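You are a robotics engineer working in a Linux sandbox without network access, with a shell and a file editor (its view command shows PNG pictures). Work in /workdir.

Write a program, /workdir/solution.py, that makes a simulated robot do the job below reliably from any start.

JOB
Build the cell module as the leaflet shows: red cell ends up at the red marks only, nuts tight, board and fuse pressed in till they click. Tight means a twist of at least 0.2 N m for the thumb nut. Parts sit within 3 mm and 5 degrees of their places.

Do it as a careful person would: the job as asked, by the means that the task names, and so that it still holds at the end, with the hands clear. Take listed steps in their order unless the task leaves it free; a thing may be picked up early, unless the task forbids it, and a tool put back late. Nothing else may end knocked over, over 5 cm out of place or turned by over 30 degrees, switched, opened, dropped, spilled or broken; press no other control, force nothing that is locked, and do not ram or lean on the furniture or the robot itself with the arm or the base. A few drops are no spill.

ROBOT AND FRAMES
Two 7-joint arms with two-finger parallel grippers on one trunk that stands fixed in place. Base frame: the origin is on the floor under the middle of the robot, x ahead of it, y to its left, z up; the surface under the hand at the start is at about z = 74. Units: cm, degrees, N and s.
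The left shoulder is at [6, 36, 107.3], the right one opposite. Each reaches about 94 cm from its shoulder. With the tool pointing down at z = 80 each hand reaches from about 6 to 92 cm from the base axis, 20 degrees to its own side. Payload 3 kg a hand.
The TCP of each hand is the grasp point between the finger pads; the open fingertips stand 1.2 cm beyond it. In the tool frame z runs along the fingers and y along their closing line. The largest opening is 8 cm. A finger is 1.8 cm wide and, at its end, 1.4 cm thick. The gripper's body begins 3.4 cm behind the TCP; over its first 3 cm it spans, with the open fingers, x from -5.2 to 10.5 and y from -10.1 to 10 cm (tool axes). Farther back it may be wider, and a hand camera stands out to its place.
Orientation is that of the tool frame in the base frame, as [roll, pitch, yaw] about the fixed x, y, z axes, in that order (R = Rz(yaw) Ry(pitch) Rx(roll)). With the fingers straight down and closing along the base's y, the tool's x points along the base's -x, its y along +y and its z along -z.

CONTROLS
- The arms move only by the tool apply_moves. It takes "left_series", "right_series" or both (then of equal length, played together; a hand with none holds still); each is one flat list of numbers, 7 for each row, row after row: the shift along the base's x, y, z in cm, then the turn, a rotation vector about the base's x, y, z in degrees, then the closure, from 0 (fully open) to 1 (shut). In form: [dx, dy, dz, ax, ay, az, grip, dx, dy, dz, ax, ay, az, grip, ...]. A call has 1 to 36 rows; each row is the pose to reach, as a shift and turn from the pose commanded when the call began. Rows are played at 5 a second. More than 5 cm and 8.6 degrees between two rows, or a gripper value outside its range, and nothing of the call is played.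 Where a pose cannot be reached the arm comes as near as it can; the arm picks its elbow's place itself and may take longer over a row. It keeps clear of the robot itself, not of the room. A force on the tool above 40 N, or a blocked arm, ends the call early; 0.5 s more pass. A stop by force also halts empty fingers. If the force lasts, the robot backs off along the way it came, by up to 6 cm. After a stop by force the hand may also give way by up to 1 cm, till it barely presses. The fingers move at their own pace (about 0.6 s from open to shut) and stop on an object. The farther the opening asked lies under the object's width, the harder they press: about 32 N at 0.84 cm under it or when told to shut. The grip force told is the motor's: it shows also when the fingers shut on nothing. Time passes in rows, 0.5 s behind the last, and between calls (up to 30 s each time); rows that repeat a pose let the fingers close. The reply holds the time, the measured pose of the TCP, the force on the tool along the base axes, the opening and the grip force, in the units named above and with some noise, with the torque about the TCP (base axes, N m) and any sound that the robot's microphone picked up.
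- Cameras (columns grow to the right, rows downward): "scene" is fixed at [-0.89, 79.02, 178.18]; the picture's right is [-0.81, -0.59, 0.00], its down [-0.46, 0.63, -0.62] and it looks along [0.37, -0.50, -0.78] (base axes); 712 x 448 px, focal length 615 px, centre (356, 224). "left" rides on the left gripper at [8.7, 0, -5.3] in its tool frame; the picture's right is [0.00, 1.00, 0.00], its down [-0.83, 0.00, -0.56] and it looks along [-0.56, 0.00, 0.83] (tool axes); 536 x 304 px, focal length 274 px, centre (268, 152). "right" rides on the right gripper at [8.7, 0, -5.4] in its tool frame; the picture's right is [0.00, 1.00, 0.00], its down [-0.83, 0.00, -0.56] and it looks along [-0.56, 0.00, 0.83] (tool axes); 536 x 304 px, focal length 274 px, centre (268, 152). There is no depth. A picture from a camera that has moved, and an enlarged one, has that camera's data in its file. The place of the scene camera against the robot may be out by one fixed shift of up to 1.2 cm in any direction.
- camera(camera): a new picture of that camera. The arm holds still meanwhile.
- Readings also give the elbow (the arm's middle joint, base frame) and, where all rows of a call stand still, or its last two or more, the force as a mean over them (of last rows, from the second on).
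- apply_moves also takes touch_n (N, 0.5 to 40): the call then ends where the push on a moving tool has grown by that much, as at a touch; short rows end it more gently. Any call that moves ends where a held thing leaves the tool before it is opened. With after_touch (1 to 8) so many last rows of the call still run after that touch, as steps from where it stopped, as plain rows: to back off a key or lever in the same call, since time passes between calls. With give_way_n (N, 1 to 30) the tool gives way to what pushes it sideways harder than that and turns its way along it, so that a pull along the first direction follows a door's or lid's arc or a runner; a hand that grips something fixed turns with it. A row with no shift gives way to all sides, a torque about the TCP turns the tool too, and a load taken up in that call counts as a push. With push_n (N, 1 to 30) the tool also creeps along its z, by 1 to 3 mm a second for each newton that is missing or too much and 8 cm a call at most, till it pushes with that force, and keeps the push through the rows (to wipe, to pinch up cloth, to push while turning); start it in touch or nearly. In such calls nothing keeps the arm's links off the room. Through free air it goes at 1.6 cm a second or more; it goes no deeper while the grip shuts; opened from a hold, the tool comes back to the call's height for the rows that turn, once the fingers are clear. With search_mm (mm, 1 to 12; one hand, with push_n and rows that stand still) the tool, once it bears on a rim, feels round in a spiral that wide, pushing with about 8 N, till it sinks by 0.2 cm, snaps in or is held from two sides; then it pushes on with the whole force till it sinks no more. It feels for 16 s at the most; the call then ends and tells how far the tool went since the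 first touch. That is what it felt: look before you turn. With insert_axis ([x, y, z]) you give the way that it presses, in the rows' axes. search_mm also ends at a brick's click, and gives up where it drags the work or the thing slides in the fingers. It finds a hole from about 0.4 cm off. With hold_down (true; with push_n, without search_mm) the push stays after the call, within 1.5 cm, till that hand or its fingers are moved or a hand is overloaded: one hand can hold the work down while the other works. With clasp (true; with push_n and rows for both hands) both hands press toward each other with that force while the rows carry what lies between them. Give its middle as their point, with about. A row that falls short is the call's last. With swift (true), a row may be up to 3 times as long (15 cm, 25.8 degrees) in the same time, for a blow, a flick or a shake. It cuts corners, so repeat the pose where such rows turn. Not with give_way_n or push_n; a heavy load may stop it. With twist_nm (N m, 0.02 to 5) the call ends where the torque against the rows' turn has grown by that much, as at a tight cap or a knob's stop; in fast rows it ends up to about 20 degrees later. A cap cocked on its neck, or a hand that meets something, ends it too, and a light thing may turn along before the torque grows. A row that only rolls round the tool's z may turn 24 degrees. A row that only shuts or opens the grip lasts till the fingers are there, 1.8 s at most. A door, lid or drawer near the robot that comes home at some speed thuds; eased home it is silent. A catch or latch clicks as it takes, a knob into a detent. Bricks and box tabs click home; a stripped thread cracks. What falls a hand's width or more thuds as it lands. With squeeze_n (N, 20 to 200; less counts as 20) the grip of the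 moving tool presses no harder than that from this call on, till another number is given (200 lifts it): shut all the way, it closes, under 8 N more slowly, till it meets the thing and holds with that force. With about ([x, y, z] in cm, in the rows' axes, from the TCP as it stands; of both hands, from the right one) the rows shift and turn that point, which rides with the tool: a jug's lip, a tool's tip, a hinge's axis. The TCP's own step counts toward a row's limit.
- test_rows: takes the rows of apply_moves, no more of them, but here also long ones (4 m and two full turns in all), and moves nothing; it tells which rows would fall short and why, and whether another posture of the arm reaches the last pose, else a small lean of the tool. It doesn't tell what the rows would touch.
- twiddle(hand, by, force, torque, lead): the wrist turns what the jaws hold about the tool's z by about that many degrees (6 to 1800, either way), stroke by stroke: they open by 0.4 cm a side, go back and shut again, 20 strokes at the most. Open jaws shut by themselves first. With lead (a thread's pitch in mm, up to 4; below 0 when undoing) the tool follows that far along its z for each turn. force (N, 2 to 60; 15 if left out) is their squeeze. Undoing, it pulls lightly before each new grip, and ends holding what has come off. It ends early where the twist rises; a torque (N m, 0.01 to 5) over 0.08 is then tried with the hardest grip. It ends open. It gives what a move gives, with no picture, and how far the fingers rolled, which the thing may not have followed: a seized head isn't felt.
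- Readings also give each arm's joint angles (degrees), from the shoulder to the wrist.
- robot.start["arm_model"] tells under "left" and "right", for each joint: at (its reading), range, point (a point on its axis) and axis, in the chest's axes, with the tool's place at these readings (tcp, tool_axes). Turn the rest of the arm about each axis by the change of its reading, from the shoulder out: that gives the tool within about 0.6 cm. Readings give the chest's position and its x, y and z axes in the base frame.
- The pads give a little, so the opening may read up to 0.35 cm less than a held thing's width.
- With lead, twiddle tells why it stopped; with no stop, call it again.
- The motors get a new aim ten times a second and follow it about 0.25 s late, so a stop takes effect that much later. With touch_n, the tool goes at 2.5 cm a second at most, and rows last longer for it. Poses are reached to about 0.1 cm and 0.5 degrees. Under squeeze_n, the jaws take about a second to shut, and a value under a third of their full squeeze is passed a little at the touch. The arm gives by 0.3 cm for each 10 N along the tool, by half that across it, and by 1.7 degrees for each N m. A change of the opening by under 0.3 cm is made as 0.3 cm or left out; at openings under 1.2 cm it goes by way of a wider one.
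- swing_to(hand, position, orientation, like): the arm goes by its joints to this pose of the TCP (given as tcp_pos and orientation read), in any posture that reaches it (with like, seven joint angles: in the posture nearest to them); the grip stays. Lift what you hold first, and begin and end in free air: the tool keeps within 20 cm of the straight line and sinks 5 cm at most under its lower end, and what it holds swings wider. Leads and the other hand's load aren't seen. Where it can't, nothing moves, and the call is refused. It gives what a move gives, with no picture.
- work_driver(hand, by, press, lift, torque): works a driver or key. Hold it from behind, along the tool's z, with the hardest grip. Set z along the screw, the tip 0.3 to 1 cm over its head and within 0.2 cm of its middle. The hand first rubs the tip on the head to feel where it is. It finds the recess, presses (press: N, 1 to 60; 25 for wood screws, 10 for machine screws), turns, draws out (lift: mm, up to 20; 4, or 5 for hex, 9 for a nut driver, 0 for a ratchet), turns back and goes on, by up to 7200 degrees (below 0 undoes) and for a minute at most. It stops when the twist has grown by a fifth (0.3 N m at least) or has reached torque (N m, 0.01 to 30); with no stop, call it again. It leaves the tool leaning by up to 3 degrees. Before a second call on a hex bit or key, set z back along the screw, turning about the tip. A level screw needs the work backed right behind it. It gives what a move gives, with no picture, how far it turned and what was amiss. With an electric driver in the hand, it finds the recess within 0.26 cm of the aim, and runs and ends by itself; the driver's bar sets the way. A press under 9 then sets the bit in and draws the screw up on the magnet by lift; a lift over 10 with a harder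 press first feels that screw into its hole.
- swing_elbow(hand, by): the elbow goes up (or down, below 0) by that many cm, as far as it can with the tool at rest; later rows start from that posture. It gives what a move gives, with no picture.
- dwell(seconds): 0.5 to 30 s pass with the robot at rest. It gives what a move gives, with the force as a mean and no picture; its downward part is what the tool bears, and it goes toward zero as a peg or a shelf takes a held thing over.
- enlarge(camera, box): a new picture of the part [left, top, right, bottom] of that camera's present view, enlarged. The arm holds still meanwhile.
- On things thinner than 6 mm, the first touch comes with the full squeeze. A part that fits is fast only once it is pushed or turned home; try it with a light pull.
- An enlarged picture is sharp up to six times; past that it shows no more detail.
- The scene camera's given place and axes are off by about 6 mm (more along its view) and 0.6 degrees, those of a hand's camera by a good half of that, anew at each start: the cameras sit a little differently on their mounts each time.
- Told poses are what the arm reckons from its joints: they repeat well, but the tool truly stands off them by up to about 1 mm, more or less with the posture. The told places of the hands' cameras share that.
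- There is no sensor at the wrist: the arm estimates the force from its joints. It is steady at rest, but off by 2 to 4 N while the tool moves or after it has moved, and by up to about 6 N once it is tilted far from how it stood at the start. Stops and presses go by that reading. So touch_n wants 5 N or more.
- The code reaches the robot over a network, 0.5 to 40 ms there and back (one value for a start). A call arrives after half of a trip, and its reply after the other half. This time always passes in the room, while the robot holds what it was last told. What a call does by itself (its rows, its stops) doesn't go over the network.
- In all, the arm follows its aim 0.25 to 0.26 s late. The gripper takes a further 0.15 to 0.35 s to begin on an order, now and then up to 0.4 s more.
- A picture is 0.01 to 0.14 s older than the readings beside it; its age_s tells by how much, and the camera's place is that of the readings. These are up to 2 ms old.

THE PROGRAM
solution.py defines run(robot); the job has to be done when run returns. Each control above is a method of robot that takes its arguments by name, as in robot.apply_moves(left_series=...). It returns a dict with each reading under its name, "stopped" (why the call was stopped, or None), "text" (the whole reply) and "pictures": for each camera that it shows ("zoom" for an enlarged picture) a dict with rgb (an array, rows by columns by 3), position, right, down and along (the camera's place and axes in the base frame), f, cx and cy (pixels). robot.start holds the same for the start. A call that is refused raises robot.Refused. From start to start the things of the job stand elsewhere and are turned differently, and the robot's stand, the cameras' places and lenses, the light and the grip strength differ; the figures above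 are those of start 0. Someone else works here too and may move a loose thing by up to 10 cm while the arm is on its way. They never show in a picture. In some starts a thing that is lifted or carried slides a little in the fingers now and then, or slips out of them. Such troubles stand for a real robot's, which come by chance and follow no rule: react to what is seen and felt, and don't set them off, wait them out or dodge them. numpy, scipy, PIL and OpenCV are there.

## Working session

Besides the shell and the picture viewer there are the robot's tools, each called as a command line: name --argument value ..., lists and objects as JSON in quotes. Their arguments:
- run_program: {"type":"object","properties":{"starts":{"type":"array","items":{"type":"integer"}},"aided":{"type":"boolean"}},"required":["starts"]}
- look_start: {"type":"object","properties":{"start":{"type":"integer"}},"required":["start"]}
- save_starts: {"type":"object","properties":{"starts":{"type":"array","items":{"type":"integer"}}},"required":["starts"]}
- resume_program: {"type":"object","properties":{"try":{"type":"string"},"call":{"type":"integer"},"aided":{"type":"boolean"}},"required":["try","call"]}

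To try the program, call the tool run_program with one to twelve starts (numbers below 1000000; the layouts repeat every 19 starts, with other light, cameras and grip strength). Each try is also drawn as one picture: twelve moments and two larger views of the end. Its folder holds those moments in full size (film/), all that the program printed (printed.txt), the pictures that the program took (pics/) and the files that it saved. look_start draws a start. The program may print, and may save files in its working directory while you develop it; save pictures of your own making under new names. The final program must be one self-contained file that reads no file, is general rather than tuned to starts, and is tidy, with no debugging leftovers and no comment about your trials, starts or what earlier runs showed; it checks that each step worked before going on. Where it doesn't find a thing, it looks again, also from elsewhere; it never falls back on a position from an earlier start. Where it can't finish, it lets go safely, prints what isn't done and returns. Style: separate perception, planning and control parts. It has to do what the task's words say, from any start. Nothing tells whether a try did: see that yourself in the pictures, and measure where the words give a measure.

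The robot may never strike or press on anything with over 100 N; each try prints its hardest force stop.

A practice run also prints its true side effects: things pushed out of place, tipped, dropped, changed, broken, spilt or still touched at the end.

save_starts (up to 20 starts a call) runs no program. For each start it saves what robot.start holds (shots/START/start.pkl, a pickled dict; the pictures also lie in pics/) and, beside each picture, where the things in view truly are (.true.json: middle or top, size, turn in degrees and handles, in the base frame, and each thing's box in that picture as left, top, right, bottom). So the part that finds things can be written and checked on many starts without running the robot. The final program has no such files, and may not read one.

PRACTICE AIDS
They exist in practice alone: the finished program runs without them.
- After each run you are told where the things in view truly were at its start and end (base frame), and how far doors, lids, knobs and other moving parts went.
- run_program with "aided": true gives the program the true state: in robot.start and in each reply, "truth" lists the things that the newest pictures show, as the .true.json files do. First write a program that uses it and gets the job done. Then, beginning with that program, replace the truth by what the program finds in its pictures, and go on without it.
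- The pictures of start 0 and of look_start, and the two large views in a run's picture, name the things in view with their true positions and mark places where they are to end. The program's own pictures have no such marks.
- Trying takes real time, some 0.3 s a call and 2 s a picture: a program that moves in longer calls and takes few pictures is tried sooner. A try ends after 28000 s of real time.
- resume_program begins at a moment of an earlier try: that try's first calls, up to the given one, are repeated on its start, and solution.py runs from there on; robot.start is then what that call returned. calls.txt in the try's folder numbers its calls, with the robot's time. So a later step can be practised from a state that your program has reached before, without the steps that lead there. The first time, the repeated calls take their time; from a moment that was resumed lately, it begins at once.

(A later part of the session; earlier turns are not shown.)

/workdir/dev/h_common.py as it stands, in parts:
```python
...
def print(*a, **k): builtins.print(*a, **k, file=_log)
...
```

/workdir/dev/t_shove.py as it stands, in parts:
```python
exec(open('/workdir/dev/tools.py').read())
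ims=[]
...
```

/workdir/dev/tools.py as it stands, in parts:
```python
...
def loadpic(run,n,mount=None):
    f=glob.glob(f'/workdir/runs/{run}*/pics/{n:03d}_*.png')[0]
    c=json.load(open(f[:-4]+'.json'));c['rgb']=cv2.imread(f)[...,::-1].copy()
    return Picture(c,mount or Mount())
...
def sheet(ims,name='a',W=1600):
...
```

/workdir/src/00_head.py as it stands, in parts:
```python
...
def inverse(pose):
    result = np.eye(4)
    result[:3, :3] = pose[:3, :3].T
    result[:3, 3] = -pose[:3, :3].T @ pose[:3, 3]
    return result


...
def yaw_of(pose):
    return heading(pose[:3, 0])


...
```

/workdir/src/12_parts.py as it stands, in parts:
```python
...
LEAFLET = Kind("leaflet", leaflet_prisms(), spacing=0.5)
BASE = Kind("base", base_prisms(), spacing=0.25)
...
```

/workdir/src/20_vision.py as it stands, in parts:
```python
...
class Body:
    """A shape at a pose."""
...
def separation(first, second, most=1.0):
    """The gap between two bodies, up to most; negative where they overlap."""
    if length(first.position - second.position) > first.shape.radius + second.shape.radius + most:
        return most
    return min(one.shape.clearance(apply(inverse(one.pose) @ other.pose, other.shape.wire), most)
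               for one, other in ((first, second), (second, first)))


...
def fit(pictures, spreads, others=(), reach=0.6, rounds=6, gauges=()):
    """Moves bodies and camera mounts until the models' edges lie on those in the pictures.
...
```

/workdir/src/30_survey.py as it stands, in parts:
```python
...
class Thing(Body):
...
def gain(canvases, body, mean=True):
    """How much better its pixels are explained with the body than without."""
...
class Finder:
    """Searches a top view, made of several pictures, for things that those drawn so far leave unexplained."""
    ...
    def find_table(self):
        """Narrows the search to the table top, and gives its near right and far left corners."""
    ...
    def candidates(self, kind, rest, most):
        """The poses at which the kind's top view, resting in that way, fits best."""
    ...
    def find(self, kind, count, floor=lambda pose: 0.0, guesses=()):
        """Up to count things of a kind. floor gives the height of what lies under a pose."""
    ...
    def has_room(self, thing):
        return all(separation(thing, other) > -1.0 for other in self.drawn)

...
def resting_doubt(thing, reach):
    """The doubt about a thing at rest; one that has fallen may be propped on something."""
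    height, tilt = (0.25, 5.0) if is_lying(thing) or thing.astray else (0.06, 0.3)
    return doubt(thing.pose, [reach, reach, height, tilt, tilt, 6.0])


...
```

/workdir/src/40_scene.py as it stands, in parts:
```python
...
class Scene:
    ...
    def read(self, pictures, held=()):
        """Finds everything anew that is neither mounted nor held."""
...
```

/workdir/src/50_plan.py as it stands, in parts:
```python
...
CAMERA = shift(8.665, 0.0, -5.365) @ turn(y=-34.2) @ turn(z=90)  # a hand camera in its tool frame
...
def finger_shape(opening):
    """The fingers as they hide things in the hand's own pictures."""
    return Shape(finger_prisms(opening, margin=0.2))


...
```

```bash
cd /workdir; cat src/20_vision.py src/30_survey.py
```

```text
# ======================================================================================
# Perception: pictures and model fitting
# ======================================================================================

def colour_space(rgb):
    """Log colours as (damped brightness, red-green, yellow-blue): shadows change little in it."""
    mix = np.array([[0.35, 0.35, 0.35], [0.707, -0.707, 0.0], [0.408, 0.408, -0.816]], np.float32)
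    return np.log(np.asarray(rgb, np.float32) + 14.0) @ mix.T


def shaded(paint, upward):
    """The colour of paints, given by index, on faces whose normals point that far upward."""
    return colour_space(PAINT_RGB[paint] * (0.55 + 0.45 * np.clip(upward, 0, 1))[..., None])


def nudged(pose, step):
    """The pose moved by a shift (cm) and a turn (degrees) in its own axes."""
    return pose @ shift(*step[:3]) @ turn(*step[3:])


def offset_from(origin, pose):
    relative = inverse(origin) @ pose
    return np.append(relative[:3, 3], rotation_between(np.eye(4), relative))


class Body:
    """A shape at a pose."""

    def __init__(self, shape, pose):
        self.shape, self.pose = shape, pose

    @property
    def position(self):
        return self.pose[:3, 3]


def outline(body):
    """The corners of the box round a body."""
    return apply(body.pose, body.shape.bounds)


def lowest(body):
    return apply(body.pose, body.shape.wire)[:, 2].min()


def separation(first, second, most=1.0):
    """The gap between two bodies, up to most; negative where they overlap."""
    if length(first.position - second.position) > first.shape.radius + second.shape.radius + most:
        return most
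    return min(one.shape.clearance(apply(inverse(one.pose) @ other.pose, other.shape.wire), most)
               for one, other in ((first, second), (second, first)))


def doubt(pose, spreads, pivot=None):
    """Spreads along and about the outer axes as a covariance of steps in the pose's own axes."""
    effect = np.eye(6)
    if pivot is not None:
        effect[:3, 3:] = np.radians(np.cross(np.eye(3), pose[:3, 3] - pivot)).T
    effect = np.kron(np.eye(2), pose[:3, :3].T) @ effect
    return effect @ np.diag(np.square(spreads)) @ effect.T


class Lost(Exception):
    """Something is not where it was last seen."""


class Mount:
    """How a hand camera truly sits, as a pose relative to its told place."""

    def __init__(self):
        self.pose = np.eye(4)


def told_pose(data):
    """Where a picture's camera is said to be; it looks along its z."""
    pose = shift(*data["position"])
    pose[:3, :3] = Rotation.from_matrix(np.column_stack([data["right"], data["down"], data["along"]])).as_matrix()
    return pose


class Picture:
    """A hand camera's picture, with the bodies that ride on the hand at that moment."""

    def __init__(self, data, mount, riders=()):
        self.rgb, self.mount, self.riders = np.asarray(data["rgb"]), mount, list(riders)
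        self.focal, self.centre = float(data["f"]), np.array([data["cx"], data["cy"]], float)
        self.size = np.array(self.rgb.shape[1::-1])
        self.told = told_pose(data)
        self.colours = colour_space(self.rgb)
        self._blurred = {}

    @property
    def pose(self):
        return self.told @ self.mount.pose

    def project(self, points):
        local = apply(inverse(self.pose), points)
        return self.centre + self.focal * local[..., :2] / np.maximum(local[..., 2:], 1e-3)

    def rays(self, pixels):
        flat = (np.asarray(pixels, float) - self.centre) / self.focal
        return unit(np.concatenate([flat, np.ones_like(flat[..., :1])], -1)) @ self.pose[:3, :3].T

    def on_level(self, pixels, z):
        """Where the pixels' rays meet the level plane at height z."""
        origin, rays = self.pose[:3, 3], self.rays(pixels)
        return origin + rays * (z - origin[2]) / np.minimum(rays[..., 2:], -1e-3)

    def shows(self, pixels, margin=0.0):
        return ((pixels > margin) & (pixels < self.size - margin)).all(-1)

    def sample(self, pixels, blur):
        blur = round(blur * 2) / 2
        if blur not in self._blurred:
            self._blurred[blur] = cv2.GaussianBlur(self.colours, (0, 0), blur)
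        grid = (pixels - 0.5).astype(np.float32)
        return cv2.remap(self._blurred[blur], grid[..., 0], grid[..., 1], cv2.INTER_LINEAR,
                         borderMode=cv2.BORDER_REPLICATE)

    def trace(self, pixels, bodies):
        """What the model shows at the pixels: depth, paint and the upward part of the normal."""
        origin, rays = self.pose[:3, 3], self.rays(pixels)
        depth = (TABLE_Z - origin[2]) / np.minimum(rays[:, 2], -1e-3)
        paint, upward = np.full(len(rays), PAINT_INDEX["table"]), np.ones(len(rays))
        for body in [*bodies, *self.riders]:
            back = inverse(body.pose)
            its_depth, its_paint, normal = body.shape.cast(apply(back, origin), rays @ back[:3, :3].T)
            nearer = its_depth < depth
            depth[nearer], paint[nearer] = its_depth[nearer], its_paint[nearer]
            upward[nearer] = normal[nearer] @ body.pose[2, :3]
        return depth, paint, upward


class Edges:
    """The edge points of a body that a picture should show, with the colour step across each."""

    MOST = 700

    def __init__(self, picture, body, others):
        self.picture, self.body = picture, body
        shape = body.shape
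        eye = apply(inverse(body.pose), picture.pose[:3, 3])
        sight = eye - shape.points
        front_a, front_b = (sight * shape.face_a).sum(1) > 0, (sight * shape.face_b).sum(1) > 0
        chosen = np.nonzero(np.where(shape.upright, front_a != front_b, front_a | front_b))[0]
        chosen = chosen[picture.shows(picture.project(apply(body.pose, shape.points[chosen])), 4)]
        self.index = chosen[::len(chosen) // (2 * self.MOST) + 1]
        pixels, normals = self.locate()
        bodies = [body] + [other for other in others if other is not body]
        depth, paint, upward = picture.trace(np.vstack([pixels - 1.2 * normals, pixels + 1.2 * normals]), bodies)
        before, after = np.split(shaded(paint, upward), 2)
        own_depth = np.linalg.norm(sight[self.index], axis=1)
        slack = 0.1 + 5 * own_depth / picture.focal + 0.6 * shape.upright[self.index]
        nearest = np.minimum(*np.split(depth, 2))
        touches = np.minimum(*np.split(np.abs(depth - np.tile(own_depth, 2)), 2)) < slack
        step = after - before
        step[np.logical_or(*np.split(paint == PAINT_INDEX["fins"], 2)), 0] = 0.0  # bare metal may be of any brightness
        vague, unknown = (np.logical_or(*np.split(flags, 2)) for flags in (VAGUE[paint], paint == PAINT_INDEX["unknown"]))
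        known = ~vague | (~unknown & (np.linalg.norm(step[:, 1:], axis=1) > 0.35))
        usable = known & touches & (nearest > own_depth - slack) & (np.linalg.norm(step, axis=1) > 0.25)
        same_paint = np.equal(*np.split(paint, 2))
        self.index, self.step = self.index[usable], step[usable]
        self.before_room = (np.maximum(*np.split(depth, 2)) > 4 * own_depth + 30)[usable]  # which is of any colour
        self.trust = np.where(same_paint, 0.3, 1.0)[usable]

    def locate(self):
        shape, pose = self.body.shape, self.body.pose
        points = shape.points[self.index]
        pixels = self.picture.project(apply(pose, points))
        along = unit(self.picture.project(apply(pose, points + 0.01 * shape.tangents[self.index])) - pixels)
        return pixels, along[:, ::-1] * [1, -1]

    def match(self, reach):
        """Looks across each edge point, up to reach pixels either way, for its colour step."""
        pixels, self.normals = self.locate()
        self.found, self.targets = np.zeros(len(pixels), bool), pixels
        if not len(pixels):
            return
        stride = max(0.5, reach / 16)
        offsets = np.arange(-np.ceil(reach / stride) - 2, np.ceil(reach / stride) + 3) * stride
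        blur = max(1.0, stride)
        profile = self.picture.sample(pixels[:, None] + offsets[:, None] * self.normals[:, None], blur)
        slope = (profile[:, 2:] - profile[:, :-2]) * (2.5 * blur / (2 * stride))
        response = np.einsum("nkc,nc->nk", slope, unit(self.step))
        response *= np.clip(response / (np.linalg.norm(slope, axis=2) + 1e-6), 0, 1)
        response[self.before_room] = np.linalg.norm(slope[self.before_room], axis=2)
        left, middle, right = response[:, :-2], response[:, 1:-1], response[:, 2:]
        offsets = offsets[2:-2]
        enough = np.minimum(0.12 * np.linalg.norm(self.step, axis=1, keepdims=True), 0.1) + 0.02
        peaks = (middle >= left) & (middle > right) & (middle > enough)
        best = np.where(peaks, np.sqrt(np.abs(middle)) * np.exp(-0.5 * (offsets / reach) ** 2), 0).argmax(1)
        pick = np.arange(len(best)), best
        bend = np.minimum(left[pick] - 2 * middle[pick] + right[pick], -1e-9)
        distance = offsets[best] + stride * np.clip(0.5 * (left[pick] - right[pick]) / bend, -1, 1)
        self.found, self.targets = peaks[pick], pixels + distance[:, None] * self.normals

    def errors(self):
        """The pixel errors of the matched points, and their slopes by a step of the body and of the camera."""
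        points = self.body.shape.points[self.index]
        relative = inverse(self.picture.pose) @ self.body.pose
        seen = apply(relative, points)
        flat = seen[:, :2] / seen[:, 2:]
        error = ((self.targets - self.picture.centre - self.picture.focal * flat) * self.normals).sum(1)
        pull = np.column_stack([self.normals, -(self.normals * flat).sum(1)]) * self.picture.focal / seen[:, 2:]
        own_pull = pull @ relative[:3, :3]
        by_body = np.hstack([own_pull, np.radians(np.cross(points, own_pull))])
        return error, by_body, -np.hstack([pull, np.radians(np.cross(seen, pull))])

    def support(self, pixels=1.5):
        """Weight of the edge points that the picture confirms, and of all that it should show."""
        self.match(2 * pixels)
        good = self.found & (np.abs(self.errors()[0]) < pixels)
        return self.trust[good].sum(), self.trust.sum()


def fit(pictures, spreads, others=(), reach=0.6, rounds=6, gauges=()):
    """Moves bodies and camera mounts until the models' edges lie on those in the pictures.

    spreads maps each thing that may move to the doubt about its present pose (three shifts, three
    turns, in its own axes); reach is how far off it may be at first. gauges are further pictures,
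    each with a body whose pose is known. Returns the share of the expected edges that the pictures confirm.
    """
    things = list(spreads)
    bodies = [thing for thing in things if isinstance(thing, Body)]
    priors = [thing.pose for thing in things]
    stiffness = block_diag(*(np.linalg.inv(spread if np.ndim(spread) == 2 else np.diag(np.square(spread)))
                             for spread in spreads.values()))
    for number in range(rounds):
        if number % 2 == 0:
            sets = [Edges(picture, body, [*bodies, *others]) for picture in pictures for body in bodies]
            sets += [Edges(picture, body, ()) for picture, body in gauges]
        scales = []
        for edges in sets:
            widest = max(3.0, reach * edges.picture.focal / length(edges.body.position - edges.picture.pose[:3, 3]))
            scales.append(widest * (3.0 / widest) ** min(1.0, number / max(1, rounds - 2)))
            edges.match(scales[-1])
        for softness in (0.6, 0.35, 0.2):
            matrix = stiffness.copy()
            vector = -stiffness @ np.concatenate([offset_from(p, t.pose) for p, t in zip(priors, things)])
            for edges, scale in zip(sets, scales):
                error, by_body, by_camera = edges.errors()
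                slopes = np.zeros((len(error), 6 * len(things)))
                for thing in (edges.body, edges.picture.mount):
                    if thing in spreads:
                        slopes[:, 6 * things.index(thing):][:, :6] = by_body if thing is edges.body else by_camera
                weight = edges.found * edges.trust / (1 + (error / (softness * scale)) ** 2) ** 2 / (0.5 * scale) ** 2
                matrix += slopes.T @ (slopes * weight[:, None])
                vector += slopes.T @ (weight * error)
            for thing, step in zip(things, np.linalg.solve(matrix, vector).reshape(-1, 6)):
                thing.pose = nudged(thing.pose, step)
    return agreement(pictures, bodies, others)


def agreement(pictures, bodies, others=(), tolerance=0.06):
    """The share of the bodies' expected edges that the pictures show within the tolerance."""
    confirmed, expected = 0.0, 0.0
    for picture, body in itertools.product(pictures, bodies):
        pixels = max(1.2, tolerance * picture.focal / length(body.position - picture.pose[:3, 3]))
        good, total = Edges(picture, body, [*bodies, *others]).support(pixels)
        confirmed, expected = confirmed + good, expected + total
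    return confirmed / max(expected, 15.0)



# ======================================================================================
# Perception: finding the things on the table
# ======================================================================================

GRID = 3.0  # map cells in a cm
MAP_LOW, MAP_HIGH = np.array([12.0, -80.0]), np.array([105.0, 70.0])
LEAST_GAIN = 0.15
Layer = namedtuple("Layer", "paint upward height weights")


class Thing(Body):
    def __init__(self, kind, pose):
        super().__init__(kind.shape, pose)
        self.kind, self.seat, self.astray, self.fast = kind, None, False, False


def likeness(colours, paint, upward=1.0):
    """From 1 for the own colour of a paint, given by index, down to 0 for one that it cannot show."""
    alike = np.exp(-0.5 * np.square((colours - shaded(paint, upward)) / PAINT_SPREAD[paint]).sum(-1))
    return np.where(paint == PAINT_INDEX["unknown"], np.float32(0.4), alike)


def balanced(picture):
    """The picture's colours with the light's strength and cast taken out, going by the table."""
    colours = picture.colours[::4, ::4].reshape(-1, 3)
    nominal = colour_space(PAINTS["table"][0])
    table = nominal
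    for width in (0.2, 0.12, 0.1):
        alike = np.linalg.norm(colours[:, 1:] - table[1:], axis=1) < width
        if alike.mean() < 0.03:
            return picture.colours
        table = np.median(colours[alike], axis=0)
    return picture.colours - table + nominal


class Canvas:
    """A picture, with how well the things drawn into it so far explain each of its pixels."""

    def __init__(self, picture, stride=1):
        self.picture, self.stride, self.eye = picture, stride, picture.pose[:3, 3]
        self.colours = balanced(picture)[::stride, ::stride]
        self.pixels = np.dstack(np.meshgrid(*(np.arange(0, count, stride) + 0.5 for count in picture.size)))
        self.rays = picture.rays(self.pixels)
        self.depth = (TABLE_Z - self.eye[2]) / np.minimum(self.rays[..., 2], -1e-3)
        self.explained = likeness(self.colours, PAINT_INDEX["table"])
        self.open = np.ones(self.depth.shape, np.float32)
        for rider in picture.riders:
            self.draw(rider, screen=True)

    def render(self, body):
        """The pixels where the body would show, with its depth and its likeness there."""
        corners = self.picture.project(apply(body.pose, body.shape.bounds))
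        low, high = (np.clip(end / self.stride, 0, self.depth.shape[::-1]).astype(int)
                     for end in (corners.min(0), corners.max(0) + self.stride))
        rows, columns = (grid.ravel() for grid in np.mgrid[low[1]:high[1], low[0]:high[0]])
        back = inverse(body.pose)
        depth, paint, normal = body.shape.cast(apply(back, self.eye), self.rays[rows, columns] @ back[:3, :3].T)
        front = depth < self.depth[rows, columns]
        where = rows[front], columns[front]
        return where, depth[front], likeness(self.colours[where], paint[front], normal[front] @ body.pose[2, :3])

    def draw(self, body, screen=False):
        """Adds a body. Nothing is searched for where a screen shows."""
        where, depth, alike = self.render(body)
        self.depth[where], self.explained[where] = depth, alike
        if screen:
            self.open[where], self.explained[where] = 0.0, np.maximum(alike, 0.3)

    def rewards(self, paints):
        """For each pixel, how much better each of the paints would explain it."""
        return np.dstack([likeness(self.colours, paint, 0.7) - self.explained for paint in paints])

    def sight(self, points):
        """The rows and columns of points, and whether the camera would see them there."""
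        pixels = self.picture.project(points)
        columns, rows = np.moveaxis(np.clip(pixels / self.stride, 0, np.array(self.depth.shape[::-1]) - 1).astype(int), -1, 0)
        near = np.square(points - self.eye).sum(-1) < np.square(self.depth[rows, columns] + 0.2)
        return rows, columns, near & self.picture.shows(pixels)


def gain(canvases, body, mean=True):
    """How much better its pixels are explained with the body than without."""
    total, count = 0.0, 0
    for canvas in canvases:
        where, _, alike = canvas.render(body)
        total, count = total + (alike - canvas.explained[where]).sum(), count + len(alike)
    return total / max(count, 100) if mean else total


def hunt(canvases, body, spreads, count=1200):
    """The pose that explains the pictures best, of many drawn ever more closely round the best so far."""
    random, (points, paints, normals) = np.random.default_rng(0), body.shape.skin
    used, layer = np.unique(paints, return_inverse=True)
    rewards, poses = [canvas.rewards(used) for canvas in canvases], body.pose[None]
    for scale in 0.65 ** np.arange(9):
        steps = scale * random.multivariate_normal(np.zeros(6), spreads, count)
        changes = np.tile(np.eye(4), (count, 1, 1))
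        changes[:, :3, :3], changes[:, :3, 3] = Rotation.from_rotvec(steps[:, 3:], degrees=True).as_matrix(), steps[:, :3]
        poses = np.vstack([poses, poses[np.arange(count) % len(poses)] @ changes])
        axes = poses[:, :3, :3].transpose(0, 2, 1)
        spots, facing, scores = points @ axes + poses[:, None, :3, 3], normals @ axes, 0.0
        for canvas, reward in zip(canvases, rewards):
            (rows, columns, seen), back = canvas.sight(spots), canvas.eye - spots
            area = np.maximum((back * facing).sum(-1), 0) / np.square(back).sum(-1) ** 1.5 * canvas.picture.focal ** 2
            worth = reward[rows, columns, layer]
            scores = scores + (seen * area * np.maximum(worth, (1.1 - scale) * worth)).sum(1)
        poses = poses[np.argsort(-scores)[:40]]
    return poses[0]


class Finder:
    """Searches a top view, made of several pictures, for things that those drawn so far leave unexplained."""

    def __init__(self, pictures, stride=1):
        self.pictures, self.canvases, self.drawn = pictures, [Canvas(picture, stride) for picture in pictures], []
        self.low, self.high = MAP_LOW, MAP_HIGH

    def top_view(self, images, height):
        """The mean of one image for each picture, laid flat at a height over the table; rows run along y."""
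        xs, ys = np.meshgrid(*(np.arange(low, high, 1 / GRID) for low, high in zip(self.low, self.high)))
        points = np.dstack([xs, ys, np.full_like(xs, TABLE_Z + height)])
        total, weight = 0.0, 0.0
        for canvas, image in zip(self.canvases, images):
            where = (canvas.picture.project(points) - 0.5).astype(np.float32)
            total = total + cv2.remap(image * canvas.open, where, None, cv2.INTER_LINEAR)
            weight = weight + cv2.remap(canvas.open, where, None, cv2.INTER_LINEAR)
        return total / np.maximum(weight, 1.0)

    def find_table(self):
        """Narrows the search to the table top, and gives its near right and far left corners."""
        seen = (self.top_view([canvas.explained for canvas in self.canvases], 0.0) > 0.3).astype(np.uint8)
        seen = cv2.morphologyEx(seen, cv2.MORPH_OPEN, np.ones((5, 5), np.uint8))
        count, _, stats, _ = cv2.connectedComponentsWithStats(seen)
        pieces = stats[1:count][stats[1:count, cv2.CC_STAT_AREA] > 150 * GRID ** 2]
        if not len(pieces):
            raise Lost("the table")
        self.narrow(*(self.low + corner / GRID for corner in (pieces[:, :2].min(0), (pieces[:, :2] + pieces[:, 2:4]).max(0))))
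        return self.low, self.high

    def narrow(self, low, high):
        self.low, self.high = low, high
        for canvas in self.canvases:
            spots = canvas.picture.on_level(canvas.pixels, TABLE_Z)[..., :2]
            canvas.explained[((spots < low) | (spots > high)).any(-1)] = 0.3

    def add(self, body, screen=False):
        self.drawn.append(body)
        for canvas in self.canvases:
            canvas.draw(body, screen)

    def candidates(self, kind, rest, most):
        """The poses at which the kind's top view, resting in that way, fits best."""
        layers = top_layers(kind, rest)
        views = [self.top_view([likeness(canvas.colours, layer.paint, layer.upward) - canvas.explained
                                for canvas in self.canvases], layer.height) for layer in layers]
        size = len(layers[0].weights)
        span = 360 if tilt_of(rest) % 180 > 1 else kind.symmetry
        yaws = np.arange(0, max(span, 1), min(15.0, np.degrees(0.8 / kind.shape.radius)))
        if kind is LEAFLET:
            yaws = np.arange(-12.0, 13.0, 2.0)
        scores = []
        for yaw in yaws:
            spin = cv2.getRotationMatrix2D((size // 2, size // 2), -yaw, 1.0)
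            kernels = [cv2.warpAffine(np.float32(layer.weights), spin, (size, size)) for layer in layers]
            scores.append(sum(cv2.filter2D(view, -1, kernel, borderType=cv2.BORDER_CONSTANT)
                              for view, kernel in zip(views, kernels)))
        scores = np.array(scores)
        peaks = np.argwhere((scores == maximum_filter(scores, 5, mode="wrap")) & (scores > 0.08))
        peaks = peaks[np.argsort(-scores[tuple(peaks.T)])][:most]
        return [flat_pose(*(self.low + np.array([column, row]) / GRID), yaws[turned]) @ rest for turned, row, column in peaks]

    def find(self, kind, count, floor=lambda pose: 0.0, guesses=()):
        """Up to count things of a kind. floor gives the height of what lies under a pose."""
        poses = [raised(pose, floor(pose)) for rest in kind.rests for pose in self.candidates(kind, rest, 2 * count + 3)]
        gains = {thing: gain(self.canvases, thing) for thing in (Thing(kind, pose) for pose in [*poses, *guesses])}
        found, fitted = [], set()
        while gains and len(found) < count:
            thing = max(gains, key=lambda one: gains[one] + 0.1 * (one not in fitted))
            if gains[thing] < (LEAST_GAIN if thing in fitted else LEAST_GAIN / 2):
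                del gains[thing]
            elif thing not in fitted:
                fitted.add(thing)
                reach, rounds = (1.5, 8) if kind is LEAFLET else (0.6, 4)
                share = fit(self.pictures, {thing: resting_doubt(thing, reach)}, self.drawn, reach, rounds)
                thing.agreement = share  #D
                gains[thing] = gain(self.canvases, thing) * (share > 0.25 and self.has_room(thing))
            else:
                if kind.symmetry == 360 and gain(self.canvases, Thing(kind, thing.pose @ turn(z=180))) > gains[thing]:
                    thing.pose = thing.pose @ turn(z=180)
                found.append(thing)
                self.add(thing, screen=kind is LEAFLET)
                thing.gain = gains[thing]  #D
                del gains[thing]
                for other in gains:
                    if length(other.position - thing.position) < 12 and len(found) < count and gains[other]:
                        gains[other] = gain(self.canvases, other) * (separation(other, thing) > -0.5)
        return found

    def has_room(self, thing):
        return all(separation(thing, other) > -1.0 for other in self.drawn)

    def hot_spots(self, kind, most):
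        """The points over the table where the pictures agree best on an unexplained patch of the kind's colours."""
        paints, counts = np.unique(kind.shape.skin[1], return_counts=True)
        axes = [np.arange(low, high) for low, high in zip([*self.low, TABLE_Z + 0.5], [*self.high, TABLE_Z + 13])]
        points, scores = np.stack(np.meshgrid(*axes, indexing="ij"), -1), 0.0
        for canvas in self.canvases:
            rows, columns, seen = canvas.sight(points)
            reward = canvas.rewards(paints[counts > 0.15 * counts.sum()]).max(-1)
            scores = scores + seen * np.maximum(reward, 0.3 * reward)[rows, columns]
        scores = gaussian_filter(scores, 0.7)
        peaks = (scores == maximum_filter(scores, 5)) & (scores > 0.1)
        return points[peaks][np.argsort(-scores[peaks])][:most]

    def best_flip(self, thing, bias=1.0):
        """The thing, or a like one turned over or round if that fits better by more than the bias."""
        middle = shift(*(thing.shape.low + thing.shape.high) / 2)
        flips = [turn(y=180), turn(x=180), turn(z=180)][:3 if thing.kind.symmetry == 360 else 1]
        rivals = [Thing(thing.kind, thing.pose @ middle @ flip @ inverse(middle)) for flip in flips]
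        for rival in rivals:
            rival.astray = thing.astray
            fit(self.pictures, {rival: resting_doubt(rival, 0.4)}, self.drawn, reach=0.6, rounds=6)
        self.ratios = [gain(self.canvases, rival, mean=False) / gain(self.canvases, thing, mean=False) for rival in rivals]  #D
        return max([thing, *rivals], key=lambda one: gain(self.canvases, one, mean=False) * (bias if one is thing else 1.0))

    def best_near(self, thing, shift_doubt, turn_doubt):
        """A like thing at whatever pose near its own fits best, whichever way up."""
        found = Thing(thing.kind, hunt(self.canvases, thing, np.diag(np.square([shift_doubt] * 3 + [turn_doubt] * 3))))
        found.astray = True
        fit(self.pictures, {found: resting_doubt(found, 0.3)}, self.drawn, reach=0.4, rounds=6)
        return self.best_flip(found)

    def find_astray(self, kind, guesses):
        """A thing that may have fallen anywhere and lie anyhow, or None. guesses are doubtful finds of it."""
        rivals = [self.best_near(Thing(kind, shift(*spot)), 0.8 + kind.shape.radius / 4, 100.0) for spot in self.hot_spots(kind, 2)]
        scores = {thing: gain(self.canvases, thing, mean=False) * (1.15 if thing in guesses else 1.0)
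                  for thing in [*rivals, *guesses] if gain(self.canvases, thing) > LEAST_GAIN}
        thing = max(scores, key=scores.get, default=None)
        print("   astray", kind.name, [(t in guesses, np.round(t.position, 1), round(tilt_of(t.pose)), round(v), round(agreement(self.pictures, [t], self.drawn), 2)) for t, v in scores.items()])  #D
        if thing:
            self.add(thing)
        return thing


def is_lying(thing):
    """Whether a thing has fallen over; a cell that leans counts, too."""
    return abs(tilt_of(thing.pose) - 90) < (78 if thing.kind is CELL else 45)


def is_upright(thing):
    """Whether a thing stands as it will be mounted; a cell may do so on either end."""
    return not is_lying(thing) and (thing.kind is CELL or tilt_of(thing.pose) < 25)


def keep_on_table(thing):
    """Lifts a thing that was measured too deep."""
    thing.pose = raised(thing.pose, max(0.0, TABLE_Z - 0.05 - lowest(thing)))


def resting_doubt(thing, reach):
    """The doubt about a thing at rest; one that has fallen may be propped on something."""
    height, tilt = (0.25, 5.0) if is_lying(thing) or thing.astray else (0.06, 0.3)
    return doubt(thing.pose, [reach, reach, height, tilt, tilt, 6.0])


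def top_layers(kind, rest):
    """The kind as seen from above, in layers of one paint and height each.

    A last layer rings it and counts against it, so that a part is not found inside a larger patch of its colour.
    """
    reach = int(np.linalg.norm(apply(rest, kind.shape.wire)[:, :2], axis=1).max() * GRID) + 4
    xs, ys = np.mgrid[-reach:reach + 1, -reach:reach + 1][::-1] / GRID
    back, eye = inverse(rest), 1000 * UP
    rays = unit(np.column_stack([xs.ravel(), ys.ravel(), np.zeros(xs.size)]) - eye)
    depth, paints, _ = kind.shape.cast(apply(back, eye), rays @ back[:3, :3].T)
    covered = np.isfinite(depth).reshape(xs.shape)
    heights = np.where(covered, (eye[2] + np.nan_to_num(depth, posinf=0) * rays[:, 2]).reshape(xs.shape), np.inf)
    paints, layers = paints.reshape(xs.shape), []
    ceiling = 7.5 if kind is LEAFLET else 13.5
    for paint, level in itertools.product(np.unique(paints[covered]), np.arange(0, ceiling, 1.5)):
        mask = (paints == paint) & (heights >= level) & (heights < level + 1.5)
        if mask.sum() > 0.01 * covered.sum():
            layers.append(Layer(paint, 1.0, heights[mask].mean(), mask))
    if kind is CELL and heights.min() > 3:
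        core = np.hypot(xs, ys) < 0.8
        layers += [Layer(PAINT_INDEX["green"], 0.0, height, core) for height in (2.2, 3.5, 4.8)]
    area = sum(layer.weights.sum() for layer in layers)
    ring = cv2.dilate(np.uint8(heights < ceiling), np.ones((7, 7), np.uint8)).astype(bool) & ~covered
    against = max(layers, key=lambda layer: layer.weights.sum())._replace(weights=-0.3 * ring / ring.sum())
    if kind is LEAFLET:
        against = against._replace(height=0.0, weights=3 * against.weights)
    return [layer._replace(weights=layer.weights / area) for layer in layers] + [against]
```

```bash
cd /workdir; cat src/40_scene.py; cat dev/tools.py; sed -n 1,30p src/10_shapes.py
```

```text
MOUNT_DOUBT = [0.3, 0.3, 0.5, 0.3, 0.3, 0.3]
OVER_SEATS = Shape([box(-11.3, 11.3, -3.3, 3.3, 1.5, 14.0, "unknown")])


class Scene:
    """What is known of the table and the things on it."""

    def __init__(self):
        self.low = self.high = None
        self.room, self.loose, self.mounted = [], [], {}
        self.leaflet = self.base = self.tray = self.stand = None

    def set_table(self, low, high):
        """Keeps the hands off the wall behind the table and off whatever stands beside it."""
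        self.low, self.high = low, high
        zones = [box(high[0] + 0.5, high[0] + 20, low[1] - 20, high[1] + 20, 0, 60, "unknown"),
                 box(low[0], high[0], low[1] - 25, low[1] - 3.4, 0, 12, "unknown"),
                 box(low[0], high[0], high[1] + 3.4, high[1] + 25, 0, 8, "unknown")]
        self.room = [Body(Shape([zone]), shift(z=TABLE_Z)) for zone in zones]

    def things(self, *without):
        fixed = [self.leaflet, self.base, self.tray, self.stand]
        return [thing for thing in [*fixed, *self.mounted, *self.loose] if thing and thing not in without]

    def mount(self, thing, seat):
        thing.pose, thing.seat = seat.pose(self), seat
        self.mounted[thing] = inverse(self.base.pose) @ thing.pose

    def empty(self, seats):
        return [seat for seat in seats if not any(thing.seat is seat for thing in self.mounted)]

    def unmount(self, thing):
        del self.mounted[thing]
        thing.seat = None
        self.loose.append(thing)

    def in_the_way(self):
        """The loose things that reach into the room over the seats."""
        room = Body(OVER_SEATS, self.base.pose)
        return [thing for thing in self.loose if separation(thing, room) < 0]

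    def note_places(self):
        """Keeps the mounted parts where they were measured on the base; the pockets tell that best for the cells."""
        self.mounted = {thing: thing.seat.relative if thing.kind is CELL else inverse(self.base.pose) @ thing.pose
                        for thing in self.mounted}
        self.keep_together(self.base)

    def keep_together(self, leader):
        """Moves the whole module along with one of its parts."""
        self.base.pose = leader.pose @ inverse(self.mounted.get(leader, np.eye(4)))
        for thing, relative in self.mounted.items():
            thing.pose = self.base.pose @ relative

    def mounted_of(self, kind):
        return [thing for thing in self.mounted if thing.kind is kind]

    def lying_on_top(self):
        """The strips or the bar, while nothing holds them down or covers them."""
        if self.mounted_of(NUT) or self.in_the_way():
            return []
        return self.mounted_of(BAR) or self.mounted_of(SHORT_STRIP) + self.mounted_of(LONG_STRIP)

    def brink(self, spots):
        """Grows from 0 for spots of the table that are far from its open edges."""
        inside = np.minimum(np.min(spots - self.low, axis=-1), self.high[1] - spots[..., 1])
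        return np.maximum(14.0 - inside, 0.0) ** 2 / 16

    def floor(self, pose):
        """The height over the table of what a thing would stand on there."""
        on_tray = self.tray and (np.abs(apply(inverse(self.tray.pose), pose[:3, 3])[:2]) < TRAY.shape.high[:2]).all()
        return TRAY_FLOOR if on_tray else 0.0

    def module_kind(self, vague=()):
        """The base with all that is mounted on it, as one kind. The edges of the vague kinds are left out."""
        prisms = [prism._replace(pose=relative @ prism.pose, sharp=prism.sharp and thing.kind not in vague)
                  for thing, relative in self.mounted.items() for prism in thing.shape.prisms]
        return Kind("module", BASE.shape.prisms + prisms, spacing=0.25) if prisms else BASE

    def read_frame(self, pictures):
        """Finds the table, the leaflet and the module. Gives the search, to go on with."""
        finder = Finder(pictures)
        self.set_table(*finder.find_table())
        self.leaflet, module = (next(iter(finder.find(kind, 1)), None) for kind in (LEAFLET, self.module_kind()))
        if self.mounted and not module:  # something may cover it
            covered = Thing(self.module_kind(), self.base.pose)
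            if fit(pictures, {covered: resting_doubt(covered, 0.3)}, finder.drawn) > 0.2:
                module = covered
                finder.add(module)
        if not self.leaflet or not module:
            raise Lost("the base" if self.leaflet else "the leaflet")
        self.base = Thing(BASE, module.pose)
        self.keep_together(self.base)
        return finder

    def read(self, pictures, held=()):
        """Finds everything anew that is neither mounted nor held."""
        finder = self.read_frame(pictures)
        self.tray = next(iter(finder.find(TRAY, 1)), None)
        before, self.loose = self.loose, []
        for kind in (BAR, LONG_STRIP, SHORT_STRIP, CELL, BOARD, STAND, FUSE, NUT):
            guesses = [self.stand.pose @ shift(z=STAND_TOP)] if kind is FUSE and self.stand else []
            guesses += [thing.pose for thing in before if thing.kind is kind and not thing.astray]
            found = finder.find(kind, self.missing(kind, held), self.floor, guesses) if self.missing(kind, held) else []
            if kind is STAND:
                self.stand = next(iter(found), None)
            else:
                self.loose += found
        print("   shares", np.array([agreement(pictures, [thing], self.things()) for thing in self.loose]))  #D
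        doubtful = [thing for thing in self.loose if agreement(pictures, [thing], self.things()) < 0.55]
        self.loose = [thing for thing in self.loose if thing not in doubtful]
        finder = self.finder(pictures)
        for kind in PARTS:
            for _ in range(self.missing(kind, held)):
                thing = finder.find_astray(kind, [thing for thing in doubtful if thing.kind is kind and thing not in self.loose])
                self.loose += [thing] if thing else []
        for thing in self.loose:
            keep_on_table(thing)

    def missing(self, kind, held):
        return kind.count - sum(thing.kind is kind for thing in [*self.mounted, *self.loose, *held])

    def finder(self, pictures, *without, stride=1):
        """A search in which the known things are already drawn."""
        finder = Finder(pictures, stride)
        finder.narrow(self.low, self.high)
        for thing in self.things(*without):
            finder.add(thing, screen=thing is self.leaflet)
        return finder

    def fit_mount(self, mount, pictures, gauges):
        """Fits a camera's mount together with the base, from several beginnings, and gives the best agreement."""
        base, (x, y, _), yaw = self.base, self.base.position, yaw_of(self.base.pose)
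        spreads, results = {base: [0.5, 0.5, 0.1, 0.1, 0.1, 1.0], mount: MOUNT_DOUBT}, []
        for reach, (aside, ahead) in itertools.product((0.7, 1.2, 1.8), ((0, 0), (0.5, 0.5), (-0.5, -0.5))):
            base.pose, mount.pose = flat_pose(x + ahead, y + aside, yaw), np.eye(4)
            fit(pictures, spreads, self.things(), reach, rounds=8, gauges=gauges)
            results.append((fit(pictures, spreads, self.things(), reach=0.1, rounds=3, gauges=gauges), base.pose, mount.pose))
        share, pose, mount.pose = max(results, key=lambda result: result[0])
        base.pose = flat_pose(*pose[:2, 3], yaw_of(pose))
        return share

    def fit_held(self, picture, load, tool, widely):
        """Fits a thing between the fingers of the tool, and gives the agreement. To search widely is to try what
        it may have slid or swung to as well; that has to fit better, and to account for as much of the picture."""
        def fit_from(pose):
            load.pose = pose
            spreads = doubt(inverse(tool) @ pose, [0.08, 0.03, 0.15, 0.3, 1.5, 0.3], pivot=0.4 * UP)
            return fit([picture], {load: spreads}, self.things(), reach=0.2, rounds=8), load.pose

        def covered(pose):
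            return max(gain(canvases, Body(load.shape, pose), mean=False), 1.0)

        expected, size = load.pose, load.shape.high - load.shape.low
        if not widely:
            return fit_from(expected)[0]
        canvases = self.finder([picture], stride=3).canvases
        slides = [tool[:3, :3] @ [x, 0.0, z] for x in np.arange(-1.25, 1.3, 0.25) for z in np.arange(-0.5, 1.3, 0.25)]
        slides += [step * expected[:3, size.argmax()] for step in np.arange(-0.7, 0.7, 0.3 / size.max()) * size.max()]
        slid = sorted((shift(*slide) @ expected for slide in slides),
                      key=lambda pose: -covered(pose) * agreement([picture], [Body(load.shape, pose)], self.things(), 0.1))
        swung = hunt(canvases, load, doubt(inverse(tool) @ expected, [0.6, 0.03, 1.2, 0.5, 12.0, 0.5], pivot=0.4 * UP))
        results = [fit_from(pose) for pose in (expected, *slid[:6], swung)]
        most = max(covered(pose) for _, pose in results)
        scores = [share * min(1.2 * covered(pose) / most, 1.0) - min(0.12 * length(pose[:3, 3] - expected[:3, 3]), 0.2)
                  - length(rotation_between(expected, pose)) / 200 for share, pose in results]
        load.pose = results[np.argmax(scores)][1]
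        return max(scores)

    def strange_area(self, picture):
        """The largest patch of table, in square cm, that shows something where the scene has nothing."""
        canvas = Canvas(picture, stride=2)
        table_depth = canvas.depth.copy()
        for thing in self.things():
            canvas.draw(thing)
        spots = picture.on_level(canvas.pixels, TABLE_Z)[..., :2]
        bare = (canvas.depth == table_depth) & ((spots > self.low + 1) & (spots < self.high - 1)).all(-1) & (table_depth < 40)
        bare = cv2.erode(np.uint8(bare), np.ones((7, 7), np.uint8))
        strange = cv2.morphologyEx(bare * (canvas.explained < 0.04), cv2.MORPH_OPEN, np.ones((3, 3), np.uint8))
        count, labels = cv2.connectedComponents(strange)
        areas = np.square(table_depth * canvas.stride / picture.focal)
        return max((areas[labels == label].sum() for label in range(1, count)), default=0.0)
import glob,pickle,json,sys,time,os
for f in sorted(glob.glob('/workdir/src/*.py')): exec(compile(open(f).read(),f,'exec'))
np.set_printoptions(precision=3,suppress=True,linewidth=160)
def loadpic(run,n,mount=None):
    f=glob.glob(f'/workdir/runs/{run}*/pics/{n:03d}_*.png')[0]
    c=json.load(open(f[:-4]+'.json'));c['rgb']=cv2.imread(f)[...,::-1].copy()
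    return Picture(c,mount or Mount())
def loadlog(s): return pickle.load(open(glob.glob(f'/workdir/runs/00[67]_start{s}/log.pkl')[0],'rb'))
def draw(pic,bodies,others=(),sc=2,crop=True,rot=True,gamma=0.75):
    im=cv2.resize(pic.rgb[...,::-1],None,fx=sc,fy=sc,interpolation=cv2.INTER_CUBIC)
    im=(255*(im/255.)**gamma).astype(np.uint8);al=[]
    for b in bodies:
        e=Edges(pic,b,[*bodies,*others]);e.match(3);er=e.errors()[0];px,_=e.locate();al.append(px)
        for p,f,r in zip(px,e.found,er):
            cv2.circle(im,(int(p[0]*sc),int(p[1]*sc)),1,(0,255,0) if f and abs(r)<1.2 else (255,0,255),-1)
    al=np.vstack(al)
    if crop and len(al):
        a=np.maximum(0,(al.min(0)-12)*sc).astype(int);b=((al.max(0)+12)*sc).astype(int);im=im[a[1]:b[1],a[0]:b[0]]
    return im[::-1,::-1].copy() if rot else im
def sheet(ims,name='a',W=1600):
    rows=[];row=[];w=0
    for im in ims:
        if row and w+im.shape[1]>W: rows.append(row);row=[];w=0
        row.append(im);w+=im.shape[1]
    rows.append(row);W=max(sum(i.shape[1] for i in r) for r in rows);out=[]
    for r in rows:
        H=max(i.shape[0] for i in r);M=np.zeros((H,W,3),np.uint8);x=0
        for i in r: M[:i.shape[0],x:x+i.shape[1]]=i;x+=i.shape[1]
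        out.append(M)
    cv2.imwrite(f'/workdir/v/{name}.png',np.vstack(out))
def ortho(pic,pose,xr,yr,s=40,gamma=0.65):
    xs=np.arange(xr[0],xr[1],1/s);ys=np.arange(yr[1],yr[0],-1/s);X,Y=np.meshgrid(xs,ys)
    uv=(pic.project(apply(pose,np.stack([X,Y,0*X],-1)))-.5).astype(np.float32)
    im=cv2.remap(pic.rgb[...,::-1].copy(),uv[...,0],uv[...,1],cv2.INTER_CUBIC);im=(255*(im/255.)**gamma).astype(np.uint8)
    for x in range(int(np.ceil(xr[0])),int(xr[1])+1):
        cv2.putText(im,str(x),(int((x-xr[0])*s)-4,10),0,.35,(0,255,255),1)
        for y in range(int(np.ceil(yr[0])),int(yr[1])+1): cv2.drawMarker(im,(int(round((x-xr[0])*s)),int(round((yr[1]-y)*s))),(0,255,255),0,5)
    for y in range(int(np.ceil(yr[0])),int(yr[1])+1): cv2.putText(im,str(y),(0,int((yr[1]-y)*s)+4),0,.35,(0,255,255),1)
    return im
def refine(maker,par,free,groups,iters=5,reach0=8,spacing=.25,verbose=True,mounts=False):
    """groups: list of (pictures, body, body spread, others). Refines geometry parameters."""
    def pts(sh,ref):
        out=[]
        for (s,e,*_),(s0,e0,*_) in zip(sh.edges,ref.edges):
            n=max(1,round(length(e0-s0)/spacing));out.append(s+(e-s)*((np.arange(n)+.5)/n)[:,None])
        return np.vstack(out)
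    for it in range(iters):
        sh=Shape(maker(**par),spacing);D=[(pts(Shape(maker(**{**par,k:par[k]+1e-3}),spacing),sh)-sh.points)/1e-3 for k in free]
        mts=list({id(p.mount):p.mount for g in groups for p in g[0]}.values()) if mounts else [];reach=max(2.5,reach0*0.65**it);n=len(free)+6*len(groups)+6*len(mts);S=[];Er=[];W=[]
        pri=np.concatenate([np.full(len(free),1/.3**2)]+[1/np.square(g[2]) for g in groups]+[1/np.square([.5]*3+[.5]*3) for m in mts])
        for gi,(pics,b,sp,oth) in enumerate(groups):
            b.shape=sh
            for p in pics:
                e=Edges(p,b,oth);e.match(reach);er,jb,jc=e.errors();J=np.zeros((len(er),n))
                for k in range(len(free)): J[:,k]=(jb[:,:3]*D[k][e.index]).sum(1)
                if mts: J[:,len(free)+6*len(groups)+6*mts.index(p.mount):][:,:6]=jc
                J[:,len(free)+6*gi:][:,:6]=jb;S.append(J);Er.append(er);W.append(e.found*e.trust)
        J=np.vstack(S);er=np.concatenate(Er);w0=np.concatenate(W);x=np.zeros(n)
        for soft in(1,.6,.4,.3,.3):
            w=w0/(1+((er-J@x)/(soft*reach))**2)**2;x=np.linalg.solve(J.T@(J*w[:,None])+np.diag(pri),J.T@(w*er))
        for k,m in enumerate(mts): m.pose=nudged(m.pose,x[len(free)+6*len(groups)+6*k:][:6])
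        for k,name in enumerate(free): par[name]+=x[k]
        for gi,g in enumerate(groups): g[1].pose=nudged(g[1].pose,x[len(free)+6*gi:][:6])
    sh=Shape(maker(**par),spacing)
    for g in groups: g[1].shape=sh
    if verbose: print({k:round(float(v),3) for k,v in par.items()},'med err',np.median(np.abs(er-J@x)[w0>0]).round(2))
def calib(s,side,extra=(),verbose=True):
    log,tr=loadlog(s);b=tr[0];m=Mount()
    pics=[Picture(c,m) for t,sd,c,_ in log if sd==side]
    for p in extra: p.mount=m
    pics+=list(extra)
    B=Body(BASE.shape,flat_pose(*b['centre'][:2],b['yaw']))
    sp={B:[.5,.5,.1,.05,.05,1],m:[.2,.2,.5]+[.3]*3}
    fit(pics,sp,reach=.6,rounds=6)
    sc=fit(pics,sp,reach=.1,rounds=3)
    if verbose: print(s,side,round(sc,2),B.position-[*b['centre'][:2],74],round(wrap(yaw_of(B.pose)-b['yaw']),2),offset_from(np.eye(4),m.pose))
    return m,B

def toolpose(r,side):
    T=shift(*r[side+'_tcp_pos']);T[:3,:3]=Rotation.from_euler('xyz',r[side+'_orientation'],degrees=True).as_matrix();return T
def wire(pic,bodies,sc=2,col=(0,255,0),im=None):
    if im is None: im=cv2.resize(pic.rgb[...,::-1],None,fx=sc,fy=sc,interpolation=cv2.INTER_CUBIC)
    for b in bodies:
        if not hasattr(b.shape,'points'): px=pic.project(apply(b.pose,b.shape.wire))
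        else: px=Edges(pic,b,bodies).locate()[0]
        for p in px[pic.shows(px)]: im[int(p[1]*sc),int(p[0]*sc)]=col
    return im
class FakeArm:
    def __init__(s,side):
        st=pickle.load(open('/workdir/shots/0/start.pkl','rb'));s.side=side;s.parked=False;s.load=None
        s.reach=Reach(st['arm_model'][side],np.array(st['chest position']))
def loadscene(s):
    lo,hi,T=pickle.load(open('/workdir/dev/scenes.pkl','rb'))[s];S=Scene();S.set_table(lo,hi)
    K={k.name:k for k in globals().values() if isinstance(k,Kind)}
    for n,p in T:
        t=Thing(K[n],p);a={'leaflet':'leaflet','base':'base','tray':'tray','fuse stand':'stand'}.get(n)
        if a: setattr(S,a,t)
        else: S.loose.append(t)
    return S
def topview(S,extra=(),sc=5,label=''):
    lo,hi=S.low-3,S.high+3;im=np.full((int((hi[0]-lo[0])*sc),int((hi[1]-lo[1])*sc),3),60,np.uint8)
    px=lambda p:np.int32(np.round(np.column_stack([(hi[1]-p[:,1])*sc,(hi[0]-p[:,0])*sc])*8))
    cv2.fillConvexPoly(im,px(np.array([[S.low[0],S.low[1]],[S.low[0],S.high[1]],[S.high[0],S.high[1]],[S.high[0],S.low[1]]])),(162,135,102),shift=3)
    L=[]
    for t in S.things():
        for p in t.shape.prisms:
            c=apply(t.pose@p.pose,[(*o,z) for o in p.outline for z in(p.low,p.high)]);L.append((c[:,2].max(),c,p.paint))
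    for _,c,pa in sorted(L,key=lambda x:x[0]): cv2.fillConvexPoly(im,cv2.convexHull(px(c)),PAINTS[pa][0][::-1],cv2.LINE_AA,3)
    for t in extra:
        for p in t.shape.prisms[:-1]:
            c=apply(t.pose@p.pose,[(*o,z) for o in p.outline for z in(p.low,p.high)]);cv2.polylines(im,[cv2.convexHull(px(c))],True,(0,255,255),1,cv2.LINE_AA,3)
    cv2.putText(im,str(label),(4,16),0,.6,(0,255,255),2);return im
KINDS={k.name:k for k in list(globals().values()) if isinstance(k,Kind)}
def loadstate(run,n):
    st=pickle.load(open(glob.glob(f'/workdir/runs/{run}*/state{n:04d}.pkl')[0],'rb'));S=Scene();T=lambda t:t and Thing(KINDS[t[0]],t[1])
    S.set_table(st['low'],st['high']);S.leaflet,S.base,S.tray,S.stand=map(T,st['fixed']);S.loose=list(map(T,st['loose']))
    N={t.name:t for t in assembly_order(S.base,np.array([6,36,107.]))}
    for t,n in zip(st['mounted'],st['seats']): S.mount(T(t),N[n])
    return S,st,[N[n] for n in st['order']]
def runpics(run,st,nums):
    out=[]
    for n in nums:
        f=glob.glob(f'/workdir/runs/{run}*/pics/{n:03d}_*.png')[0];a=st['arms'][int('right' in f)];m=Mount();m.pose=a['mount']
        p=loadpic(run,n,m);p.riders=[Body(finger_shape(8.),p.told@inverse(CAMERA))];out.append(p)
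    return out

# ======================================================================================
# Part models
# ======================================================================================

# Colour in even light, and how far its log brightness and its hue may stray.
PAINTS = {
    "table": ((102, 135, 162), 0.55, 0.11), "plate": ((95, 95, 100), 0.45, 0.11),
    "black": ((52, 53, 55), 0.45, 0.12), "wall": ((50, 51, 54), 0.45, 0.14), "hole": ((35, 36, 38), 0.50, 0.20),
    "red": ((172, 52, 52), 0.50, 0.32), "green": ((66, 130, 88), 0.50, 0.19), "pcb": ((35, 80, 52), 0.50, 0.20),
    "silver": ((175, 173, 171), 0.55, 0.14), "steel": ((125, 130, 136), 0.70, 0.14), "fins": ((89, 90, 93), 0.45, 0.11),
    "yellow": ((198, 150, 40), 0.50, 0.32), "brass": ((168, 124, 36), 0.60, 0.32),
    "orange": ((205, 105, 56), 0.40, 0.20), "copper": ((200, 118, 72), 0.50, 0.22), "blue": ((56, 94, 160), 0.40, 0.15),
    "white": ((192, 189, 185), 0.30, 0.10), "tray": ((130, 128, 126), 0.40, 0.10), "rim": ((140, 139, 137), 0.50, 0.10),
    "paper": ((205, 200, 194), 0.45, 0.12), "unknown": ((100, 100, 100), 9.0, 9.0),
}
PAINT_INDEX = {name: index for index, name in enumerate(PAINTS)}
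PAINT_RGB = np.array([paint[0] for paint in PAINTS.values()], float)
PAINT_SPREAD = np.array([(brightness, hue, hue) for _, brightness, hue in PAINTS.values()], np.float32)
VAGUE = np.isin(list(PAINTS), ["wall", "steel", "rim", "unknown"])  # only strong hues show an edge beside these
FILM = 0.004

Prism = namedtuple("Prism", "outline low high paint pose sharp", defaults=[True])


def box(x0, x1, y0, y1, low, high, paint, corner=0.0, pose=None):
    """A block; its upright edges may be rounded."""
    corners = [(x1, y1), (x0, y1), (x0, y0), (x1, y0)]
    outline = corners
    if corner:
```

```bash
cd /workdir; cat > dev/t_base.py <<'E'
import sys;exec(open('/workdir/dev/tools.py').read())
run=sys.argv[1];nums=[int(x) for x in sys.argv[2].split(',')]
P=[loadpic(run,n) for n in nums]
for p in P: p.riders=[Body(finger_shape(8.),p.told@inverse(CAMERA))]
F=Finder(P);print(F.find_table())
L=F.find(LEAFLET,1);print(L and (L[0].position,L[0].gain,L[0].agreement))
for pose in F.candidates(BASE,BASE.rests[0],5):
    t=Thing(BASE,pose);g=gain(F.canvases,t);sh=fit(P,{t:resting_doubt(t,.6)},F.drawn,.6,4)
    print(pose[:3,3],yaw_of(pose),'gain',g,'share',sh,gain(F.canvases,t),F.has_room(t),t.position,separation(t,L[0],5))
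sheet([p.rgb[::-1,::-1,::-1] for p in P],'a',1100)
E
python3 dev/t_base.py 071_start1008 12,16,19,25,28,31
```

```text
(array([ 35.667, -49.333]), array([89.   , 53.667]))
(array([67.735, -1.542, 74.003]), np.float32(0.61874497), np.float64(0.5622641509433962))
[54.333  0.333 74.   ] 91.10427619463388 gain 0.43209618 share 0.2593545068792593 0.4417545 True [54.399  0.512 73.95 ] 5.0
[54.333  0.333 74.   ] -89.7239806225862 gain 0.4075985 share 0.19704337677494646 0.41588843 True [54.399  0.495 73.945] 5.0
[54.333 -4.333 74.   ] -89.7239806225862 gain 0.22827628 share 0.1876573450364019 0.23548257 True [54.567 -4.222 73.984] 5.0
[55.667 26.667 74.   ] 30.368092064877967 gain 0.23908953 share 0.07231423658249615 0.23495995 True [56.007 26.694 74.009] 5.0
[55.667 26.667 74.   ] -150.46016475234208 gain 0.23723724 share 0.07867132867132867 0.23373938 True [56.006 26.564 74.007] 5.0
```

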